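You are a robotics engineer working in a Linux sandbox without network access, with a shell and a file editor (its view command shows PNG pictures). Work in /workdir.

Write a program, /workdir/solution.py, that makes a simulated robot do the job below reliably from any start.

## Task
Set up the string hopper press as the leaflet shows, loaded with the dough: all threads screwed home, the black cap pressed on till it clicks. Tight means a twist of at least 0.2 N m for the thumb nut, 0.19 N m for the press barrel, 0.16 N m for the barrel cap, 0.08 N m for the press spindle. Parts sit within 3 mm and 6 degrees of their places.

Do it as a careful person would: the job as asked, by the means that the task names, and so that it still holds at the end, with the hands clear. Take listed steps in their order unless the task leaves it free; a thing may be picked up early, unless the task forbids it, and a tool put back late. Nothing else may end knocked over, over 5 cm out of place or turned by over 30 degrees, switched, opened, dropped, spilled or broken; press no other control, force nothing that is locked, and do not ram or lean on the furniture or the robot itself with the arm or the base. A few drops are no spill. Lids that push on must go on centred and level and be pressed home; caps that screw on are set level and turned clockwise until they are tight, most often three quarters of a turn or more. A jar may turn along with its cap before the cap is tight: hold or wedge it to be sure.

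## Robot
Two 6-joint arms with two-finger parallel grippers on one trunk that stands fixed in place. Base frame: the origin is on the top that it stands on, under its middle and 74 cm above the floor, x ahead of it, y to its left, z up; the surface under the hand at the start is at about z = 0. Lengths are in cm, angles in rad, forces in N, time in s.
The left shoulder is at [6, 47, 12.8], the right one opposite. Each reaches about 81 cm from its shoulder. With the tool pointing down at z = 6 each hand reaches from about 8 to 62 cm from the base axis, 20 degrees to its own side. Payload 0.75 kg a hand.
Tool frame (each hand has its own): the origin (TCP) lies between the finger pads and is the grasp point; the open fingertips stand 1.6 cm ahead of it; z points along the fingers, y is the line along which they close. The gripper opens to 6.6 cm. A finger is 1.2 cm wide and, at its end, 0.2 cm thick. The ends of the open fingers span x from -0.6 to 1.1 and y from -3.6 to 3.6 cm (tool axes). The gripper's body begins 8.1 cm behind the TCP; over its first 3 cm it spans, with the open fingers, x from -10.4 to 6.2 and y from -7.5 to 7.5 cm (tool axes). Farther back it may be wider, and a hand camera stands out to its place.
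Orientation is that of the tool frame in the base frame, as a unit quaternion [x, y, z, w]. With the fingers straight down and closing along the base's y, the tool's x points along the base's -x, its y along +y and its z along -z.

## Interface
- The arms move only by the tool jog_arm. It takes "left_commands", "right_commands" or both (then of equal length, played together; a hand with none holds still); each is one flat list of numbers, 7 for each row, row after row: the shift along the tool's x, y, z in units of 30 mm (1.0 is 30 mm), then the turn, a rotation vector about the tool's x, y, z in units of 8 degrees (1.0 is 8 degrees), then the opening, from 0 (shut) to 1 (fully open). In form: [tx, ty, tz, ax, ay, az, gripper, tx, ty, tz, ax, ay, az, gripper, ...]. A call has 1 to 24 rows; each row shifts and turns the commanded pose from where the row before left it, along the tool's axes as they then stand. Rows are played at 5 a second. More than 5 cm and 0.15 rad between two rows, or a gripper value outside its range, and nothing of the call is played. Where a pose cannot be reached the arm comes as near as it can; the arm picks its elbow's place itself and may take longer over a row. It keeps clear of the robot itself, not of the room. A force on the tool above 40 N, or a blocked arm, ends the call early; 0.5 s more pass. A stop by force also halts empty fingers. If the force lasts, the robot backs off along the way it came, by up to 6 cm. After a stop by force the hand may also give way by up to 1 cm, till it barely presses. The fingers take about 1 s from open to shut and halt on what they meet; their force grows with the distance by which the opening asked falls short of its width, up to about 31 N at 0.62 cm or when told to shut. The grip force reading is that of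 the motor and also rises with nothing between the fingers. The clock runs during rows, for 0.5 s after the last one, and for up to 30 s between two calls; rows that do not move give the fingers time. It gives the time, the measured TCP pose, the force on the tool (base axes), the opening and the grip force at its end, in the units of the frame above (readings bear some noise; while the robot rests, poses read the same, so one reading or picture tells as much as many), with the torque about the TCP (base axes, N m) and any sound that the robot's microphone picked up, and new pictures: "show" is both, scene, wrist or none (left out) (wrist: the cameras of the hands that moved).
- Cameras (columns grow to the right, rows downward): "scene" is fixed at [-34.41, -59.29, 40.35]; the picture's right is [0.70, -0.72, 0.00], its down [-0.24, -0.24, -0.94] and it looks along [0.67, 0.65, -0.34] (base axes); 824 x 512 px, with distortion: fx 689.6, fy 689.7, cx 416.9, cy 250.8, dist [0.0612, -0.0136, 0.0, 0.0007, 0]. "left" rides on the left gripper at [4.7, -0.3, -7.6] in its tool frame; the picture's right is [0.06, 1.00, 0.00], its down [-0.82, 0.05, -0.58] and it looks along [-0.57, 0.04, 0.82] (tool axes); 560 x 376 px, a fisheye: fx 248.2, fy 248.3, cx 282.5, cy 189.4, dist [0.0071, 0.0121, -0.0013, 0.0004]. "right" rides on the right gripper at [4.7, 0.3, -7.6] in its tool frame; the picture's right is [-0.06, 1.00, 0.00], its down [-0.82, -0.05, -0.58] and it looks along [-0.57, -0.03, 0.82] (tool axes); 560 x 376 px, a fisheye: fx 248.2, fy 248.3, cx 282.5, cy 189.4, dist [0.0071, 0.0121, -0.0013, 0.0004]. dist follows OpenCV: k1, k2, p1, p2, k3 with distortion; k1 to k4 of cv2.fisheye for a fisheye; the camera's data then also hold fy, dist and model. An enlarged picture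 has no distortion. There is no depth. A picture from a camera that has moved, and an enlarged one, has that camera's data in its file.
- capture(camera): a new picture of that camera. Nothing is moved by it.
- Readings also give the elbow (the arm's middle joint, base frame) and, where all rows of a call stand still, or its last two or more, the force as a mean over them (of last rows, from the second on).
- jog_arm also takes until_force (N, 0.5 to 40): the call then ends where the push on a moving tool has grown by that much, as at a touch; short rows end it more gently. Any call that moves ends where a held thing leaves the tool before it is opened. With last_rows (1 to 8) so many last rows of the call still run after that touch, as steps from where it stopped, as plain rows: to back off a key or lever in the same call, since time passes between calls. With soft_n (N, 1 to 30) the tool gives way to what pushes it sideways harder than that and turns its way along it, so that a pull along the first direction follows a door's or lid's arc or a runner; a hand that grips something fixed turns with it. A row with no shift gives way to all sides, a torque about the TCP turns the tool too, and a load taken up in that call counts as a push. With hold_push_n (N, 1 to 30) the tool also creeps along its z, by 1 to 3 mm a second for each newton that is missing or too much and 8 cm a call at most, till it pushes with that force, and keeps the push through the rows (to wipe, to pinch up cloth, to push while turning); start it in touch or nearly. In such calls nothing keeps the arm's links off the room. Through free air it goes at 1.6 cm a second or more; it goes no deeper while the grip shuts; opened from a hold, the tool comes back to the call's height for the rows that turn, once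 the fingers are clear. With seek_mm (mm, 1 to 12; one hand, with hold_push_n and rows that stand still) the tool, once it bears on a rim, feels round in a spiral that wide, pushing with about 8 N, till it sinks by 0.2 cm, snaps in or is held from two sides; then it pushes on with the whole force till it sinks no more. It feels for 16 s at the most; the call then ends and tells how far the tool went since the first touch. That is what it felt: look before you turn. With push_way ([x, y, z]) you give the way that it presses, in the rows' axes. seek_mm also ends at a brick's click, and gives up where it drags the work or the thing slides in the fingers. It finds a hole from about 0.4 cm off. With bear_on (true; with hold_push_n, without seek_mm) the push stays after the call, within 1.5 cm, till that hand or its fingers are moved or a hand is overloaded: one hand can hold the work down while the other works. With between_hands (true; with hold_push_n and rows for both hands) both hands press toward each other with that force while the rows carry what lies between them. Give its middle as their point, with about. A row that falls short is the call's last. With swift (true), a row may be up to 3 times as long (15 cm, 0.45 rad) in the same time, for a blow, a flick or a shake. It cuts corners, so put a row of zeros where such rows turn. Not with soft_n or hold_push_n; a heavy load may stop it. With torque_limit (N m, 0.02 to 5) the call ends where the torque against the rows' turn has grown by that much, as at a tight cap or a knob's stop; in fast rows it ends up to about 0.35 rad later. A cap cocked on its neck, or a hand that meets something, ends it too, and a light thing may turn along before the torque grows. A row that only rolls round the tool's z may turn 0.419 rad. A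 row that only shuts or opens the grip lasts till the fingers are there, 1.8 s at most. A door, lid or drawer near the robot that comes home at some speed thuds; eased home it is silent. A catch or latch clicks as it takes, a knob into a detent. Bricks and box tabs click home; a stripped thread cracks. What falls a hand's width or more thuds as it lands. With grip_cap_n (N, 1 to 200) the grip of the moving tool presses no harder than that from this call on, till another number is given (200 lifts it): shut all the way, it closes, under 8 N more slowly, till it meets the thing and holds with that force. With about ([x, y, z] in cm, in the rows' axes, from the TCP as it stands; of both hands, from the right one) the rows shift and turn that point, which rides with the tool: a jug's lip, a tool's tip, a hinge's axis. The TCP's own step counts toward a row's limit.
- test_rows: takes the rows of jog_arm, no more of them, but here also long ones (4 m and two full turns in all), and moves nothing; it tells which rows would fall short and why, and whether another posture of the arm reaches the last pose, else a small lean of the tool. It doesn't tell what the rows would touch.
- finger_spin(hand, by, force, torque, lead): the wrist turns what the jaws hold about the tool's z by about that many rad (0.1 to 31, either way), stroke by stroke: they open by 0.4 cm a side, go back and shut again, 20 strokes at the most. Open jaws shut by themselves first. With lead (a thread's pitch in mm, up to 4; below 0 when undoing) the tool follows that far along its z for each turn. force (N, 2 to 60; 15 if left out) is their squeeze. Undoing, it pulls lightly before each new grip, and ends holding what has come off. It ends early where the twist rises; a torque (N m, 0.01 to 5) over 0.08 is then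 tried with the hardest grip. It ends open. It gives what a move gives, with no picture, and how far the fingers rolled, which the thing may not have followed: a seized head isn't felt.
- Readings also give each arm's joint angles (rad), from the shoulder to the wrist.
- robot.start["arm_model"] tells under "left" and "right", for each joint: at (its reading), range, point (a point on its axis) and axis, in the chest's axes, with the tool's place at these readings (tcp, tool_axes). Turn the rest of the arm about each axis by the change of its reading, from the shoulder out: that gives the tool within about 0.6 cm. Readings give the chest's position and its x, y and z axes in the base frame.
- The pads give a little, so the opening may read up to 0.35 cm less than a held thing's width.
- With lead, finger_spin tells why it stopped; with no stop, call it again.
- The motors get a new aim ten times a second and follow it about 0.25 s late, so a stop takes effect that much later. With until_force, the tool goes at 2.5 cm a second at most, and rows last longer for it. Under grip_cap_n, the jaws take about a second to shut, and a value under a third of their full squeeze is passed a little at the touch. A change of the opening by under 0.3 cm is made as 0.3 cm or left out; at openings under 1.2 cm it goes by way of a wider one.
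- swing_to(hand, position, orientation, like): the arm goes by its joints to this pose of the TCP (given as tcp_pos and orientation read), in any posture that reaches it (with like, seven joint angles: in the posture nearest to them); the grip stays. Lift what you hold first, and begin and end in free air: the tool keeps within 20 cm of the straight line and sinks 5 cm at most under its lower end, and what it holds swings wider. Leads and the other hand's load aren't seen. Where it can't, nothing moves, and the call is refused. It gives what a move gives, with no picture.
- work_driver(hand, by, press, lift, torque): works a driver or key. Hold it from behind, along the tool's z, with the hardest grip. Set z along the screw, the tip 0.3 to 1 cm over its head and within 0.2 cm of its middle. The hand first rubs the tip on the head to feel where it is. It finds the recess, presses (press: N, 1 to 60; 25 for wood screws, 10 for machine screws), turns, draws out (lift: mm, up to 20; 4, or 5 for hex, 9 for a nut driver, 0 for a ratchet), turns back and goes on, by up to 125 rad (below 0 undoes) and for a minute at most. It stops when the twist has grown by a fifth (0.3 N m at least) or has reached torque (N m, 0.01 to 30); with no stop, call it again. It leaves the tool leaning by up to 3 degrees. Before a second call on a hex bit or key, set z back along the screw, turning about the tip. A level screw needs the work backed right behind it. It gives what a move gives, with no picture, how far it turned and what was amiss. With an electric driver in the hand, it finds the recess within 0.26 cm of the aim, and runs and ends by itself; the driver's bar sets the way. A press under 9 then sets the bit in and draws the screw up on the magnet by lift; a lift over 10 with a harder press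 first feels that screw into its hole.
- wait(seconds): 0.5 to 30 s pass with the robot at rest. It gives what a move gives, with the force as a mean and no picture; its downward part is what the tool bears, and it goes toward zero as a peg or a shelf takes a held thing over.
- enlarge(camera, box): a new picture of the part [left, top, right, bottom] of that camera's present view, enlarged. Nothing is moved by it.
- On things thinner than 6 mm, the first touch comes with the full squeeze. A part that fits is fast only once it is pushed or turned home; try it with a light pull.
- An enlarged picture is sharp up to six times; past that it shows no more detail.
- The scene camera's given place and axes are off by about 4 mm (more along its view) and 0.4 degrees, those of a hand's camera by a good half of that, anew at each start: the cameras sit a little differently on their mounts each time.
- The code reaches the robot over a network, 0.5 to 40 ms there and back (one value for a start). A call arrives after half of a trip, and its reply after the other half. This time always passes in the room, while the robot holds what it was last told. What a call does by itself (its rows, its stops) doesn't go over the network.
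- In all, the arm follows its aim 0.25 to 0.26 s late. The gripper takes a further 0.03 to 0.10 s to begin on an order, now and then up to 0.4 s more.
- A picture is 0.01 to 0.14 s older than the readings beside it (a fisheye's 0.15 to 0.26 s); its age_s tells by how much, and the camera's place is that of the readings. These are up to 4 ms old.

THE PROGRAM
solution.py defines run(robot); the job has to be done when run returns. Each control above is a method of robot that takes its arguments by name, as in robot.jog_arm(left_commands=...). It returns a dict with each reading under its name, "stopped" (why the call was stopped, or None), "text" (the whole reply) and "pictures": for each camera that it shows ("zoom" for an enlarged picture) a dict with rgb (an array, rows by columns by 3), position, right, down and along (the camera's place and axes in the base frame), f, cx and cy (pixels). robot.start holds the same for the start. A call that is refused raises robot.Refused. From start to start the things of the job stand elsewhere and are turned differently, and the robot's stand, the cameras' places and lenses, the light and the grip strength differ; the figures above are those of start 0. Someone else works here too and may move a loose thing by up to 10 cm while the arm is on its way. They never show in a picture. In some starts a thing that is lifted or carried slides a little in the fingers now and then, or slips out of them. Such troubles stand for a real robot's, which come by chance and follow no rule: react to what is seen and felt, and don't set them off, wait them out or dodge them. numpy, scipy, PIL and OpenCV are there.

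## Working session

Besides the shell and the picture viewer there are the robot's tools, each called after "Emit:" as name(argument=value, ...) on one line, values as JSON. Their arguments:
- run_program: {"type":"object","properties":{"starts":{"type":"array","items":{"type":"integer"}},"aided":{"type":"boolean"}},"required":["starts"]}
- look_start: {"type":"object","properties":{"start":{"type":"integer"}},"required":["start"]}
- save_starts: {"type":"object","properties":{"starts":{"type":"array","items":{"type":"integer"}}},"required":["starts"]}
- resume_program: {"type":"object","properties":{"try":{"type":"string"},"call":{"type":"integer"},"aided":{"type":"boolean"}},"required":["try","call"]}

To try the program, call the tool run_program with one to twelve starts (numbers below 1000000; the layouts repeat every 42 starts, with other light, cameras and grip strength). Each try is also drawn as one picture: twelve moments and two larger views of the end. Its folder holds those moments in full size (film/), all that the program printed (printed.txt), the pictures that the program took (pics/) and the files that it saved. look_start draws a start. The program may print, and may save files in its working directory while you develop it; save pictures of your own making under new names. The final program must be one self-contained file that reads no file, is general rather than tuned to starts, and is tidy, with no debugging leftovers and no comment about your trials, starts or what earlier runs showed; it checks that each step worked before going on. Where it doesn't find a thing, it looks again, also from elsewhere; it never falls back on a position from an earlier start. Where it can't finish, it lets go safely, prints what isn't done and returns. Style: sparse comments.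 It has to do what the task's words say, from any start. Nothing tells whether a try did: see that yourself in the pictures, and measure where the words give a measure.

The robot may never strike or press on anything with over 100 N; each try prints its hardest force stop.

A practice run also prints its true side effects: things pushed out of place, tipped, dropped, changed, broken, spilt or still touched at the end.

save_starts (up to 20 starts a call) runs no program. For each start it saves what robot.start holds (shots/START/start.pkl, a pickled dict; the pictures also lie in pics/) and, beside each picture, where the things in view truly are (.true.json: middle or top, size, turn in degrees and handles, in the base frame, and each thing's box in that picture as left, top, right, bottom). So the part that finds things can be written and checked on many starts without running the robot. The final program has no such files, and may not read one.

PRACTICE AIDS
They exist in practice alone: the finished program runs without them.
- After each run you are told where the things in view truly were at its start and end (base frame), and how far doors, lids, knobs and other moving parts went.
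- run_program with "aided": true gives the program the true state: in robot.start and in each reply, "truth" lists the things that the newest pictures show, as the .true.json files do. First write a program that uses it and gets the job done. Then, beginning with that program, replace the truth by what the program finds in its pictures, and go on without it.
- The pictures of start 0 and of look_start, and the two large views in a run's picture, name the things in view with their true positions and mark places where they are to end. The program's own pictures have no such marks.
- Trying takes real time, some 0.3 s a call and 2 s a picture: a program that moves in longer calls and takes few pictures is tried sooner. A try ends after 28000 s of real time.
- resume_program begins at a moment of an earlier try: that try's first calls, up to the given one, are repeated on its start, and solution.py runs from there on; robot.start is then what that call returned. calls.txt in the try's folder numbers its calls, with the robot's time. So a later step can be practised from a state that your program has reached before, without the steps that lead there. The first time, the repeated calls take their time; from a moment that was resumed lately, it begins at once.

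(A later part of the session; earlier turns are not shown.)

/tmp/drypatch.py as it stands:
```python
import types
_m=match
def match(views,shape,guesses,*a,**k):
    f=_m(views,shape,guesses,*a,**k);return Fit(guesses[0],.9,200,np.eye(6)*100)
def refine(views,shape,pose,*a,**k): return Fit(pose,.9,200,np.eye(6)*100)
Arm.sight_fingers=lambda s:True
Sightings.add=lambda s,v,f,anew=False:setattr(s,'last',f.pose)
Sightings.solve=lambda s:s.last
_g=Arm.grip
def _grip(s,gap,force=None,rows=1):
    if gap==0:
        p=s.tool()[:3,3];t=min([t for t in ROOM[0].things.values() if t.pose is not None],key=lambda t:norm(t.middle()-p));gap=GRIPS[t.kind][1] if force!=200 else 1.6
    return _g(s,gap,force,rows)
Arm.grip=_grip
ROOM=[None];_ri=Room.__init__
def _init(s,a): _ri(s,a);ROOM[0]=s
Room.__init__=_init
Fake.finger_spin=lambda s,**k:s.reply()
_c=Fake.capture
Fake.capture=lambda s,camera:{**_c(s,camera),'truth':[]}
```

```bash
cd /workdir && wc -l src/*.py && ls dev && cat build.py && cat dev/aid.py dev/cfg.py dev/drypatch.py
```

```text
   103 src/a_geometry.py
   192 src/b_solids.py
    69 src/c_parts.py
   250 src/d_view.py
   363 src/e_arm.py
   249 src/f_room.py
   159 src/g_sight.py
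   393 src/g_spot.py
   321 src/h_hands.py
   146 src/i_base.py
   385 src/j_job.py
  2630 total
__pycache__
aid.py
aid_old.py
all.sh
armfit.py
basic.py
bias.py
bundle.py
cfg.py
cls13.py
d13.py
data.py
dims.py
dry.py
drypatch.py
exp_nut.py
fake.py
fing.py
fingfit.py
fits.py
geo.py
lib.py
log.txt
looks.py
m_data.py
m_mech.py
m_nut.py
m_probe.py
m_self.py
mech.py
mont.py
parts13.py
pnp13.py
r20.py
self15.py
selfc.py
showp.py
sinks.py
sub.py
tight.py
tmp.py
why.py
why15.py
import glob,sys
def text(skip=()):
    return ''.join(open(f).read() for f in sorted(glob.glob('/workdir/src/*.py')) if not any(s in f for s in skip))
if __name__=='__main__':
    t=text()
    for extra in sys.argv[1:]: t+='\n\n'+open(extra).read()
    open('/workdir/solution.py','w').write(t); compile(t,'solution.py','exec'); print(len(t.splitlines()),'lines')
# ---- development aids (never part of the final file)
import pickle, time, sys, traceback, resource
KINDS={"steel saucer":"saucer","press bridge":"bridge","steel disc":"steel disc","star disc":"star disc","ribbon disc":"ribbon disc","noodle disc":"noodle disc",
 "dough roll":"dough","press piston":"piston","hand wheel":"wheel","thumb nut":"nut","press barrel":"barrel","barrel cap":"cap","press spindle":"spindle","wheel cap":"black cap","press base":"base"}
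LOG=open('log.txt','w',buffering=1);np.set_printoptions(precision=2,suppress=True,linewidth=250)
NOW=dict(t=0,n=0,job=None);TRUTH={};DUMP=True
def log(*a): print('%5.0f #%d'%(NOW['t'],NOW['n']),*a,file=LOG)
def take_truth(T):
    for t in T or []:
        k=KINDS.get(t['name'])
        if k=='nut':
            L=TRUTH.setdefault(k,[]);d=[norm(np.subtract(u['centre'],t['centre'])) for u in L]
            if len(L)<2 and min(d+[9])>1: L.append(t)
            else: L[int(np.argmin(d))]=t
        elif k: TRUTH[k]=[t]
def versus(kind,pose):
    if kind not in TRUTH: return ''
    m=carry(pose,SHAPES[kind].middle if kind!='base' else (0,0,4.5));t=min(TRUTH[kind],key=lambda t:norm(m-t['centre']))
    y=''
    if (kind in FOLDS or kind=='base') and t['tilt']<3: y=' dyaw %.0f'%wrap(np.arctan2(pose[1,0],pose[0,0])/DEG-t['yaw'],360/FOLDS.get(kind,1))
    return 'ERR %s tilt %.0f/%d%s'%(m-t['centre'],tilt(pose)/DEG,t['tilt'],y)
_call=Arm.call
def _logged(self,name,**k):
    r=_call(self,name,**k);NOW['n']+=1;NOW['t']=r.get('time_s',NOW['t']);take_truth(r.get('truth'))
    t=r['text']
    if NOW['t']-NOW.setdefault('t0',NOW['t'])>CAP: raise RuntimeError('time cap')
    if name=='test_rows': NOW['tests']=NOW.get('tests',0)+1
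    if r['stopped'] and 'torque grew' not in r['stopped'] or 'as far as' in t or 'heard' in t: log('  !!',(r['stopped'] or '')[:90],[l for l in t.split('\n') if l.startswith('heard') or 'as far' in l])
    return r
Arm.call=_logged
def dstr(A,B,axes=None):
    d=difference(A,B);R=np.eye(3) if axes is None else axes[:3,:3];return '%s %s'%(d[:3]@R,(d[3:]@R/DEG).round(1))
def bare_view(v):
    d=dict(v.__dict__);d['arm']=v.arm.hand;return d
def note(what,arm,*a):
    if what=='found':
        for kind,pose,value in a[0]: log('found',kind,'%.2f'%value,carry(pose,SHAPES[kind].middle).round(),versus(kind,pose))
        if DUMP and a[1]:
            room=NOW['job'].room;W={id(p.wide):bare_view(p.wide) for p,_ in a[1]}
            pickle.dump(dict(anchor=room.anchor,boards=room.boards,base=room.base,truth=TRUTH,lost=[t.kind for t in NOW['job'].finder.lost()]+[k for k,_,_ in a[0]],wides=W,
               looks=[(id(p.wide),tuple(p)[1:],bare_view(v)) for p,v in a[1]]),open('looks_%04d.pkl'%NOW['n'],'wb'))
        log('looks',len(a[1]),'cpu %.0f'%time.process_time())
    elif what=='TROUBLE': log('TROUBLE',a[0][:110])
    elif what in('relay','verify'): log(what,arm.hand[0],*a)
    elif isinstance(a[0],Fit):
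        kind=what.replace('study ','').replace('seat ','').replace('first ','').replace('second ','');kind='base' if kind in('station','study') else kind
        log(what,arm.hand[0],'%.2f n%d'%(a[0].score,a[0].count),dstr(a[0].pose,a[1],arm.tool() if what.startswith('held') else None),versus(kind,a[0].pose))
        if len(a)>2:
            im=a[2].rgb.copy();im[a[2].free==0]//=2
            for P,c in((a[1],(255,0,255)),(a[0].pose,(0,255,0))):
                for u in outline(a[2],a[3],P,7.,*a[4:5])[1]: cv2.circle(im,tuple(int(x*16) for x in u),14,c,-1,cv2.LINE_AA,4)
            cv2.putText(im,'%d %s %.2f'%(NOW['n'],what,a[0].score),(4,22),0,.8,(255,255,255),2)
            f='fit_%04d.jpg'%NOW['n'];cv2.imwrite(f.replace('.jpg','b.jpg') if os.path.exists(f) else f,im[...,::-1])
            if DUMP and what!='mate': pickle.dump(dict(what=what,pose=a[0].pose,guess=a[1],tool=arm.tool(),truth=TRUTH.get(kind),view=bare_view(a[2]),views=[bare_view(v) for v in a[5]] if len(a)>5 else None),open('fit_%04d.pkl'%NOW['n'],'wb'))
    elif not isinstance(a[0],np.ndarray): log(what,np.array(a,float),'z %.2f q5 %.2f T %.2f gap %.2f sq %.0f'%(arm.tool()[2,3],arm.q[5],arm.twist,arm.gap,arm.squeeze),arm.force.round())
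    else: log(what,arm.hand[0],'off',dstr(arm.tool(),a[0]),'gap %.2f sq %.1f F'%(arm.gap,arm.squeeze),arm.force.round(),*a[1:])
class Proxy:
    def __init__(s,r,start=None): s.r=r;s.Refused=r.Refused;s.start=start or r.start
    def __getattr__(s,n): return getattr(s.r,n)
def save(job,tag):
    S=dict(n=NOW['n'],base=job.room.base,anchor=job.room.anchor,boards=job.room.boards,things={n:{k:v for k,v in t.__dict__.items() if k not in('shape','grip')} for n,t in job.room.things.items()},
      arms=[dict(bracket=a.bracket,faults=a.faults,aim=a.aim,drift=a.drift,synced=a.synced,opening=a.opening,load=a.load and a.load.name,q=a.q,gap=a.gap) for a in job.arms],start=job.first)
    pickle.dump(S,open('state_%s.pkl'%tag.replace(' ','_'),'wb'));log('SAVED',tag,'tests',NOW.get('tests'),'cpu %.0f rss %d'%(time.process_time(),resource.getrusage(0).ru_maxrss/1e3))
def restore(robot,run,tag):
    S=pickle.load(open(f'/workdir/runs/{run}/state_{tag.replace(" ","_")}.pkl','rb'))
    job=Job(Proxy(robot,S['start']));job.first=S['start'];room=job.room;room.base,room.anchor,room.unseen=S['base'],S['anchor'],[];room.boards=S.get('boards',[S['anchor']]*2);NOW['n']=S['n']
    for n,d in S['things'].items(): t=room.things[n]=Thing(n,d['kind']);t.__dict__.update(d)
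    for a,d in zip(job.arms,S['arms']):
        a.__dict__.update(d);a.load=room.things.get(d['load'])
        if type(robot).__name__=='Fake': robot.k[a.hand].q=a.q;robot.put(a.hand,a.bare(a.aim)[0]);robot.state[a.hand+'_finger_gap']=a.gap
        else: a.read(robot.start)
    return job
CAP=2700;RESUME=None;UNTIL=None;SKIP=()
def run(robot):
    try:
        left=[s for s in STEPS if s.name not in SKIP];take_truth(robot.start.get('truth'))
        if RESUME:
            NOW['job']=job=restore(robot,*RESUME);left=left[[s.name for s in left].index(RESUME[1]) if RESUME[1]!='base' else 0:]
        else:
            NOW['job']=job=Job(robot);job.first=dict(robot.start)
            job.persist(lambda doubt: job.get_bearings(), 3)
            log('anchor',job.room.anchor[:2,3],'yaw %.1f'%(job.room.anchor[1,0]/DEG),'bridge',[t['centre'] for t in TRUTH.get('bridge',[])],'lost',[t.name for t in job.finder.lost()]);save(job,'base')
        if UNTIL=='base': return
        try:
            if not RESUME or RESUME[1]=='base': job.persist(lambda doubt: bring_base(job.room,job.eyes), 4)
            while left and left[0].name!=UNTIL:
                log('=====',left[0].name);save(job,left[0].name)
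                job.persist(lambda doubt: job.attempt(left[0], doubt), 8);left.pop(0)
            log('DONE')
        except Trouble as e: log('GAVE UP',e);print('gave up',left[0].name)
        job.finish()
    except Exception: log(traceback.format_exc());print('crash')
CALLS=[]
_send=Arm.call
def _rec(self,name,**k):
    aim=self.aim;r=_send(self,name,**k)
    if name in('jog_arm','swing_to'): CALLS.append((NOW['n'],self.hand,sys._getframe(2).f_code.co_name,aim,self.q,self.force,self.drift.copy(),self.gap))
    return r
Arm.call=_rec
_save=save
def save(job,tag): _save(job,tag);pickle.dump(CALLS,open('calls.pkl','wb'))
_holds=Hands.holds
def _hl(s,arm,grip):
    ok=_holds(s,arm,grip)
    if not ok and DUMP:
        cv2.imwrite('fit_%04d.jpg'%(NOW['n']+1),arm.picture(around(arm.tool()[:3,3],4)).rgb[...,::-1]);log('not held: gap',arm.gap)
    return ok
Hands.holds=_hl
_note0=note
def note(what,arm,*a):
    if what=='tighten' and DUMP and TRUTH:
        arm.picture();t=min(TRUTH[arm.load.kind],key=lambda t:norm(arm.tool()[:3,3]-t['centre']));a+=(t['yaw'],TRUTH['base'][0]['yaw'])
    _note0(what,arm,*a)
UNTIL=None
DUMP=False
def match(views,shape,guesses,*a,**k): return Fit(guesses[0],.9,200,np.eye(6)*100)
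def refine(views,shape,pose,*a,**k): return Fit(pose,.9,200,np.eye(6)*100)
_note=note
def note(what,arm,*a):
    if what in('TROUBLE','relay'): _note(what,arm,*a)
Arm.sight_fingers=lambda s:True
Sightings.add=lambda s,v,f,anew=False:setattr(s,'last',f.pose)
Sightings.solve=lambda s:s.last
def true_pose(t):
    k=KINDS[t['name']];R=turn(Z*t['yaw']*DEG)
    if k=='base': return frame(R,[*t['centre'][:2],0])
    c=np.array(t['centre'],float)
    if t['tilt']>45: return frame(R@turn(X*t['tilt']*DEG),c-R@turn(X*t['tilt']*DEG)@SHAPES[k].middle)
    return frame(R,c-R@SHAPES[k].middle)
def _fb(s,near,yaws): s.room.set_base(true_pose(TRUTH['base'][0]));return []
Finder.find_base=_fb
def find_boards(views): return shift(*np.round((np.array(TRUTH['bridge'][0]['centre'][:2])-(46,37.5))/5)*5)
def _survey(s):
    for t in s.room.things.values():
        L=TRUTH.get(t.kind)
        if L: t.pose=true_pose(L[-1 if 'second' in t.name else 0]) if len(L)>('second' in t.name) else None
        if t.pose is None: t.pose=s.room.anchor@shift(30+5*('second' in t.name),30,.9);log('invented',t.name)
    for p in carry(s.room.anchor,np.c_[s.STATIONS,np.zeros(len(s.STATIONS))])[:4]:
        arm,q=s.over(p,26)
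        n=len(list(s.rolled(arm,q,np.array([2.1,0,-2.1])*np.sign(arm.q[5])))) if arm else 0
        if n<3: log('station',p,'rolls',n)
Finder.survey=_survey
def polish(views,shape,fit,*a): return fit
CAP=1e9
def proposals(views,*a):
    if len(views)<2: log('study views',len(views))
    return []
def _look(s,t):
    if t.pose is None: raise Trouble('lost')
Finder.look_for=_look
_g=Arm.grip
def _grip(s,gap,force=None,rows=1):
    if gap==0:
        p=s.tool()[:3,3];t=min([t for t in NOW['job'].room.things.values() if t.pose is not None],key=lambda t:norm(carry(t.pose,(0,0,t.grip.height))-p)-4.4*(t.kind=='saucer' and t.seat is None));gap=t.grip.width if force!=200 else 1.6
    return _g(s,gap,force,rows)
Arm.grip=_grip
def _stroke(s,arm,sink):
    arm.roll(1-arm.q[5]);arm.line(moved(arm.tool(),-THREADS[arm.load.kind].length*Z));arm.load.turns+=20;return True
Hands.stroke=_stroke
Hands.tighten=lambda s,arm,t:1
Hands.press=lambda s,arm:None
```

```bash
cd /workdir && cat src/j_job.py
```

```text
# ---------------------------------------------------------------- the job

LEANS = (0, 15, -15, 30, -30, 45, -45, 55, -55)
ALL_LEANS = LEANS + (70, -70, 90, -90, 110, -110, 135, -135)
# a part's home (on the base, or on the spindle), what it goes onto, and the height and radius of that mouth
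Step = namedtuple("Step", "name home mate entry radius")
STEPS = [
    *[Step(name, home, None, 0.3, 2.4) for name, home in NESTS.items()],
    Step("saucer", AXIS @ shift(z=PLATE), None, 0.3, 4.0),
    Step("bridge", AXIS @ shift(z=POST_TOP), None, 2.0, 7.5),
    Step("first nut", POSTS[0] @ shift(z=7.48), None, 1.52, 0.8),
    Step("second nut", POSTS[1] @ shift(z=7.48), None, 1.52, 0.8),
    Step("steel disc", AXIS @ shift(z=7.91), "bridge", 0.5, 2.3),
    Step("dough", AXIS @ shift(z=8.19), "steel disc", 0.8, 2.0),
    Step("barrel", AXIS @ shift(z=7.48), "bridge", 0.93, 2.5),
    Step("piston", AXIS @ shift(z=12.99), "barrel", 3.03, 2.3),
    Step("cap", AXIS @ shift(z=14.9), "barrel", 1.12, 2.4),
    Step("spindle", AXIS @ shift(z=15.93), "cap", 2.3, 1.0),
    Step("wheel", shift(z=5.77), "spindle", 1.56, 1.2),
    Step("black cap", shift(z=7.35), "spindle", 0.95, 1.0),
]
OVERHEAD = {"barrel": 5.5, "wheel": 2.5}
UNCOVERED = {**dict.fromkeys(NESTS), "saucer": "bridge", "steel disc": "dough", "dough": "barrel"}
CLICK_TRAVEL = 0.22


class Job:
    def __init__(self, robot):
        self.arms = []
        self.arms += [Arm(robot, hand, self.arms) for hand in ("left", "right")]
        self.room = Room(self.arms)
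        self.eyes = Eyes(self.room)
        self.finder, self.hands = Finder(self.room, self.eyes), Hands(self.room, self.eyes)
        self.room.things = {step.name: Thing(step.name, "nut" if "nut" in step.name else step.name) for step in STEPS}

    def left(self):
        return [step for step in STEPS if not self.room.things[step.name].done]

    def study_base(self, arm):
        """Looks at the base from several sides to learn the arm's faults."""
        room, eyes, views = self.room, self.eyes, []
        room.make_way(arm)
        for k in range(12):
            want = downward(2.4 * k, (0, 25, 40)[k % 3] * DEG, 1.7 * k)
            distance = (18, 12, 14, 22)[k % 4]
            q = vantage(room, arm, carry(room.base, (0, 0, 3)), (4.7 - 0.15 * distance, 0, distance), (0, 15, 30, 45),
                        lambda M: 6 * norm(M[:, :3, :3] - want, axis=(1, 2)), 2.5)
            if q is None or len(views) == 6:
                continue
            room.travel(arm, q)
            arm.rest()
            view, rough = arm.picture(), max(2.5 / (1 + len(views)) ** 1.5, 0.6)
            fit = match([view], BASE, [room.base], rough, 0.04 * rough)
            fit = refine([view], BASE, fit.pose, belief(fit.pose, 3, 0.15), 2)
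            note("study", arm, fit, room.base)
            if fit.score > 0.45:
                views.append(view)
                eyes.sightings.add(view, fit)
                room.set_base(eyes.sightings.solve())
        if len(views) < 4:
            raise Trouble("the base is not seen well enough")
        return views

    def get_bearings(self):
        """Learns the faults of the arms, and where the base, the furniture and the parts are."""
        room = self.room
        for arm in self.arms:
            room.make_way(None)
            if not any(arm.sight_fingers() for _ in self.finder.rolled(arm, arm.q, arm.q[5] + np.array([0, 1, -1, 2]))):
                raise Trouble(f"the {arm.hand} fingers are not seen")
        views = [arm.picture() for arm in self.arms]
        self.eyes.sightings = Sightings(self.arms)
        views += self.finder.find_base((33, 2), np.arange(40) * np.pi / 20)
        for arm in self.arms:
            views += self.study_base(arm)
        room.anchor = find_boards([view.arm.masked(view, view.q, view.gap) for view in views])
        room.boards = [room.anchor] * 2
        self.finder.survey()
        room.unseen = []

    def free_spots(self, thing, R, spacing):
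        """Poses with the axes R on the boards and the table, and how much room each has round it."""
        room, rim = self.room, (OUTLINES[thing.kind] - thing.shape.middle) @ R.T
        points = np.mgrid[8:52:spacing, -42:48:spacing, 0:1].reshape(3, -1).T
        reach = norm(rim[:, :2], axis=1).max()
        edges = Shape(*zip(BOARDS, room.boards)).distance(points + 0.45 * Z, 12.0)
        inset = np.array([reach + 0.8, reach + 0.8, -1])
        inside = Shape(*[(Block(b.low + inset, b.high - inset), M) for b, M in zip(BOARDS, room.boards)]).distance(points) < 0
        points[inside, 2] = 0.9
        others = Shape(*room.fixed(), *room.rests(), *room.loose([thing]))
        space = others.distance(points + 0.5 * Z, 15.0) - reach
        good = (inside | (edges > reach + 0.8)) & (space > 1.5)
        origins = points[good] - rim[:, 2].min() * Z - R @ thing.shape.middle
        return np.reshape([frame(R, origin) for origin in origins], (-1, 4, 4)), np.minimum(space[good], 5.0)

    def plan_relay(self, thing, grip, goal, leans, lift):
        """A way to stand or lay a thing down where an arm can take it on to its goal, if it has one."""
        hands, usual, resting = self.hands, GRIPS[thing.kind], LOOKS[thing.kind].resting
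        takings = {(arm, lean): hands.ease(arm, thing, grip, thing.pose, lean, 3.0) for arm in self.arms for lean in ALL_LEANS}
        if np.isinf(min(takings.values())):
            return None
        found = [self.free_spots(thing, np.eye(3), 2.0)] if 0 in resting else []
        found += [self.free_spots(thing, about_z(a) @ about_y(slant * DEG), 4.0)
                  for slant in resting if 45 < slant < 100 for a in np.arange(12) * np.pi / 6]
        spots, space = (np.concatenate(column) for column in zip(*found))
        floor = floor_height(self.room, spots[:, :3] @ np.r_[thing.shape.middle, 1])[0]

        def at_spots(arm, grip, lean, cost):
            if np.isinf(cost):
                return np.full(len(spots), 40.0)
            poses, balls = spots[:, None] @ grasps(grip, [lean])[0][::3], hand_balls(approach_gap(grip))
            lowest = poses[..., 2, 3] + (poses[..., 2, :3] @ balls[:, :3].T - balls[:, 3]).min(-1)
            return cost + np.where(lowest > floor[:, None] + 0.1, hands.costs(arm, poses, 3.0)[1], 40.0).min(1, initial=40.0)

        cost = 2 * np.min([at_spots(arm, grip, lean, taking) for (arm, lean), taking in takings.items()], 0)
        cost += np.min([at_spots(arm, usual, lean, hands.ease(arm, thing, usual, goal, lean, lift))
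                        for arm in self.arms for lean in leans] or [0], 0)
        cost += 2 * (spots[:, 2, 2] < 0.9) - space + norm(spots[:, :3, 3] - thing.middle(), axis=1) / 20
        first = None
        for _ in range(25):
            spot = spots[cost.argmin()]
            cost += 2 * (norm(spots[:, :3, 3] - spot[:3, 3], axis=1) < 7) * (spots[:, :3, 2] @ spot[:3, 2] > 0.8)
            plan = hands.plan(thing, grip, thing.pose, spot, ALL_LEANS, 3.0)
            if plan and (not leans or hands.plan(thing, usual, spot, goal, leans, lift)):
                return plan
            first = first or plan
        return first

    def relay(self, thing, goal=None, leans=(), lift=0.0):
        """Moves a thing to a better place; tells whether any grip can take it."""
        for grip in makeshifts(thing.kind):
            plan = self.plan_relay(thing, grip, goal, leans, lift)
            if plan:
                _, arm, grasp, spot = plan
                note("relay", arm, spot[:3, 3], spot[:3, 2], thing.name, grip[1:])
                self.hands.take(arm, thing, grip, grasp)
                self.hands.set_down(arm, spot)
                return True
        return False

    def make_room(self, thing):
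        """Moves the nearest neighbour of a thing that is hemmed in; with none to move, the fingers may brush past."""
        gap = lambda other: other.solid().distance(carry(thing.pose, OUTLINES[thing.kind]), 9.0).min()
        others = [other for other in self.room.things.values() if other is not thing and other.pose is not None and other.seat is None]
        for other in sorted(others, key=gap):
            if gap(other) < 4 and not other.shifted:
                other.shifted = True
                self.finder.locate(other)
                if self.relay(other):
                    return
        thing.leeway = min(thing.leeway + 0.2, 0.6)

    def put_aside(self, arm):
        """Lays a badly held load down on a free spot."""
        thing, solids = arm.load, self.room.solids()
        held = (arm.tool() @ thing.in_hand)[:3, :3]
        for drop in (0, 0.5, 1.2):
            for R in (swing(held[:, 2], Z) @ held, held, (FLIP @ thing.in_hand)[:3, :3]):
                found = [self.free_spots(thing, about_z(a) @ R, 4.0) for a in np.arange(8) * np.pi / 4]
                spots, space = (np.concatenate(column) for column in zip(*found))
                spots[:, 2, 3] += drop
                poses = spots @ inverse(thing.in_hand)
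                cost = self.hands.costs(arm, poses, 3.0)[1] - space + norm(poses[:, :3, 3] - arm.tool()[:3, 3], axis=1) / 15
                for k in np.argsort(cost)[:40]:
                    if np.isfinite(cost[k]) and self.hands.room_for(arm, poses[k], thing.grip, solids) > 0.05:
                        return self.hands.set_down(arm, spots[k], False)
        raise Trouble(f"there is no place to put the {thing.name} down")

    def home(self, step):
        return self.room.things["spindle"].seat @ step.home if step.mate == "spindle" else step.home

    def fetch(self, thing, step):
        """Gets a part into the hand that can put it in its place."""
        lift = OVERHEAD.get(step.name, step.entry) + 2.0
        leans = LEANS[:1] if thing.kind == "nut" else LEANS[:5] if step.mate == "spindle" else LEANS
        for _ in range(6):
            self.finder.locate(thing)
            goal, poses = self.room.base @ self.home(step), [thing.pose]
            if thing.kind == "dough":
                poses.append(turned(thing.pose, np.pi * thing.pose[:3, 0], thing.shape.middle))
                poses.sort(key=tilt)
            for some in ([0], leans):
                for thing.pose in poses:
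                    plan = self.hands.plan(thing, GRIPS[thing.kind], thing.pose, goal, some, lift)
                    if plan:
                        self.hands.take(plan[1], thing, GRIPS[thing.kind], plan[2])
                        return plan[1]
            thing.pose = poses[0]
            if not self.relay(thing, goal, leans, lift):
                self.make_room(thing)
        raise Trouble(f"the {thing.name} could not be brought to the press")

    def line_up(self, arm, step):
        """Holds the load just over the mouth of its seat; returns its home on the base and in the room."""
        room, eyes, hands, thing = self.room, self.eyes, self.hands, arm.load
        room.make_way(arm)
        top, seat = OVERHEAD.get(step.name, step.entry), self.home(step)
        seat = seat @ hands.placing(arm, room.base @ seat, top + 2.0, thing.kind in THREADS and in_line(thing))
        mouth = seat @ shift(z=step.entry)
        points = carry(room.base @ mouth, np.c_[circle(step.radius), np.zeros(24)])
        room.travel(arm, eyes.outlook(arm, room.base @ seat @ shift(z=top + 2.0) @ inverse(thing.in_hand), points))
        arm.rest()
        eyes.station(arm)
        goal = eyes.mate(arm, room.things.get(step.mate), mouth[:3, 3], max(step.radius + 1.5, 4.0)) @ seat
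        eyes.held_thing(arm)
        room.travel(arm, arm.solve(moved(goal, (top + 1.5) * Z) @ inverse(thing.in_hand))[0], 1.5)
        hands.lower(arm, goal, [top + 0.25], 0.05 if top == step.entry else 0.1)
        return seat, goal

    def insert(self, arm, step, doubt):
        """Puts the load in its place; where it is held in line with its thread, screws it on at once."""
        hands, thing, thread = self.hands, arm.load, THREADS.get(arm.load.kind)
        seat, goal = self.line_up(arm, step)
        if doubt < 3:
            self.eyes.check_hold(arm)
        if step.name in OVERHEAD:
            hands.lower(arm, goal, np.arange(OVERHEAD[step.name] - 1.5, step.entry + 1, -1.5), 0.1)
            hands.lower(arm, goal, [step.entry + 0.25])
        short = thread.length if thread else CLICK_TRAVEL * (thing.kind == "black cap")
        arm.clicked, thing.turns = False, 0.0
        try:
            hands.sink(arm, moved(goal, short * Z), step.entry - short)
            if thing.kind == "black cap":
                hands.press(arm)
        except Trouble:
            if not (thing.kind == "black cap" and arm.clicked):
                raise
        if thread and doubt < 3:
            self.eyes.check_hold(arm)
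        if thread and in_line(thing):
            return hands.screw(arm, thing, goal)
        hands.release(arm)
        thing.seat = seat @ shift(z=short * bool(thread))
        hands.back_off(arm)

    def turn_home(self, step):
        """Puts an open hand straight over a part that sits on its thread, and screws it down."""
        room, thing, options = self.room, self.room.things[step.name], []
        poses = righted(thing.pose) @ grasps(thing.grip, [0])[0][:24]
        for arm in self.arms:
            q, cost = self.hands.costs(arm, poses, 3.5)
            options += [(c + abs(joints[5] - np.pi + STROKE), arm, pose) for joints, c, pose in zip(q, cost, poses)]
        cost, arm, pose = min(options, key=lambda option: option[0])
        if not np.isfinite(cost):
            raise Trouble(f"no arm can turn the {thing.name}")
        room.make_way(arm)
        arm.grip(approach_gap(thing.grip), 200)
        room.travel(arm, arm.solve(pose @ shift(z=-2.5))[0])
        arm.rest()
        self.eyes.station(arm)
        self.hands.screw(arm, thing, room.base @ step.home)

    def misfit(self, step, home, seat):
        """How far a part is from sitting right, as a share of what is allowed."""
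        thing = self.room.things[step.name]
        off, yaw = carry(inverse(home) @ seat, thing.shape.middle) - thing.shape.middle, turn_vector(unspun(home, seat))[2]
        yaw = wrap(yaw, 2 * np.pi / FOLDS[thing.kind]) if thing.kind in FOLDS and thing.kind != "spindle" else 0
        faults = (norm(off[:2]) / (0.2 if step.entry < 0.5 else 0.3 if step.entry < 0.9 else 0.5), abs(off[2]) / (0.45 if step.entry > 0.9 else 0.3),
                  tilt(seat) / (4.5 * DEG), abs(yaw) / ((12 if thing.kind == "wheel" else 4) * DEG))
        note("verify", self.arms[0], np.array(faults), off)
        return max(faults)

    def verify(self, step, doubt):
        """Checks by eye that a part sits at its home, or on its thread above it; else it counts as loose again."""
        room, thing, home = self.room, self.room.things[step.name], self.home(step)
        if thing.kind in THREADS and not thing.tight:
            home = home @ shift(z=np.clip(thing.seat[2, 3] - home[2, 3], 0, THREADS[thing.kind].length))
        thing.seat = home @ unspun(home, thing.seat)
        room.set_base(room.base)
        seen = lambda fit: fit.score > 0.27
        right = lambda fit: seen(fit) and self.misfit(step, home, fit.pose) < 1 + 0.03 * doubt ** 2
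        fits = [self.eyes.seat_of(arm, thing) for arm in self.arms if norm(arm.tool()[:3, 3] - thing.middle()) < 10]
        if not any(map(right, fits)):
            arm, q = self.finder.over(thing.middle(), thing.shape.radius + 4)
            rolls = wrap(q[5] + np.array([0, 2.1, -2.1])) * 0.93 if arm else []
            fits += [self.eyes.seat_of(arm, thing) for _ in self.finder.rolled(arm, q, sorted(rolls))]
        fit = max(fits, key=lambda fit: fit.score + 0.05 * right(fit), default=Fit(home))
        if right(fit) or thing.tight and not seen(fit):
            thing.seat = home @ unspun(home, fit.pose)
            return room.set_base(room.base)
        thing.pose, thing.tight = room.base @ (fit.pose if seen(fit) else home), False
        thing.turns -= 1
        thing.seat = inverse(room.base) @ thing.pose if thing.turns > 0 else None
        raise Trouble(f"the {thing.name} does not sit right")

    def recover(self, worn):
        """Gets the hands out of tight places, sorts out what they hold, and finds the base if it has gone."""
        for arm in self.arms:
            if arm.load and not self.hands.holds(arm, arm.load.grip):
                arm.load.lose(carry(arm.tool() @ arm.load.in_hand, arm.load.shape.middle))
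                arm.load.fallen, arm.load = True, None
            if not arm.load and arm.gap < 3.5 and arm.opening == 0:
                arm.grip(3.6, 200, 2)
            self.room.withdraw(arm)
            worn |= bool(arm.load) and arm.load.grip != GRIPS[arm.load.kind]
            if arm.load and not worn:
                try:
                    arm.rest()
                    self.eyes.held_thing(arm)
                except Trouble:
                    worn = True
            if arm.load and worn:
                self.put_aside(arm)
        if self.eyes.base_lost:
            self.finder.find_base(self.room.base[:2, 3], planar(self.room.base)[0, 2] + np.arange(-5, 6) * 0.15)

    def after_fall(self, step):
        """Sees whether a fallen part has dropped into its place, else gets it off the base, and doubts the parts there."""
        room, thing, thread = self.room, self.room.things[step.name], THREADS.get(self.room.things[step.name].kind)
        home = self.home(step) @ shift(z=thread.length if thread else 0)
        near = lambda pose, reach: norm((thing.last - pose[:3, 3])[:2]) < reach
        if thing.pose is None and near(room.base @ home, 6):
            thing.pose = room.base @ home
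            self.finder.study(thing, True)
        if near(room.base, 20):
            if thing.pose is None or thing.misses:
                self.finder.locate(thing)
            seat = inverse(room.base) @ thing.pose
            if self.misfit(step, home, seat) < 2.5 and thing.kind != "black cap":
                thing.seat = seat
            elif floor_height(room, thing.middle())[1][0] == 2 and not self.relay(thing):
                thing.leeway = min(thing.leeway + 0.3, 0.6)
                raise Trouble(f"the {thing.name} lies out of reach on the base")
            for name, cover in UNCOVERED.items():
                room.things[name].done &= cover is not None and room.things[cover].seat is not None
        thing.fallen = False

    def advance(self, doubt):
        """Does the first step that is not done."""
        things = self.room.things
        fallen = [step for step in STEPS if things[step.name].fallen]
        for arm in self.arms:
            if arm.load and (fallen or arm.load.name != self.left()[0].name):
                self.put_aside(arm)
        for step in fallen:
            self.after_fall(step)
        step = self.left()[0]
        thing = things[step.name]
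        if thing.seat is None:
            holder = next((arm for arm in self.arms if arm.load), None)
            self.insert(holder or self.fetch(thing, step), step, doubt)
        if thing.kind in THREADS and not thing.tight:
            self.verify(step, doubt)
            self.turn_home(step)
        self.verify(step, doubt)
        thing.done = True

    def persist(self, action, tries):
        """Tries an action again after each trouble; a load that has failed twice is taken anew."""
        failures = 0
        for doubt in range(tries):
            try:
                if doubt:
                    self.recover(failures > 1)
                    failures *= any(arm.load for arm in self.arms)
                return action(doubt)
            except Trouble as trouble:
                note("TROUBLE", self.arms[0], str(trouble))
                failures += any(arm.load is not None for arm in self.arms)
                if doubt == tries - 1:
                    raise

    def finish(self):
        """Puts down whatever is still held and takes the hands away."""
        for action in (lambda: self.recover(True), lambda: self.room.make_way(None)):
            try:
                action()
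            except Trouble as trouble:
                print("While clearing away:", trouble)


def run(robot):
    job = Job(robot)
    try:
        job.persist(lambda doubt: job.get_bearings(), 3)
        job.persist(lambda doubt: bring_base(job.room, job.eyes), 4)
        for _ in range(3 * len(STEPS)):
            if job.left():
                job.persist(job.advance, 10)
    except Trouble as trouble:
        print(f"Stopped: {trouble}.")
    job.finish()
    print("Not in place: " + ", ".join(step.name for step in job.left()) if job.left() else "The press is set up.")
```

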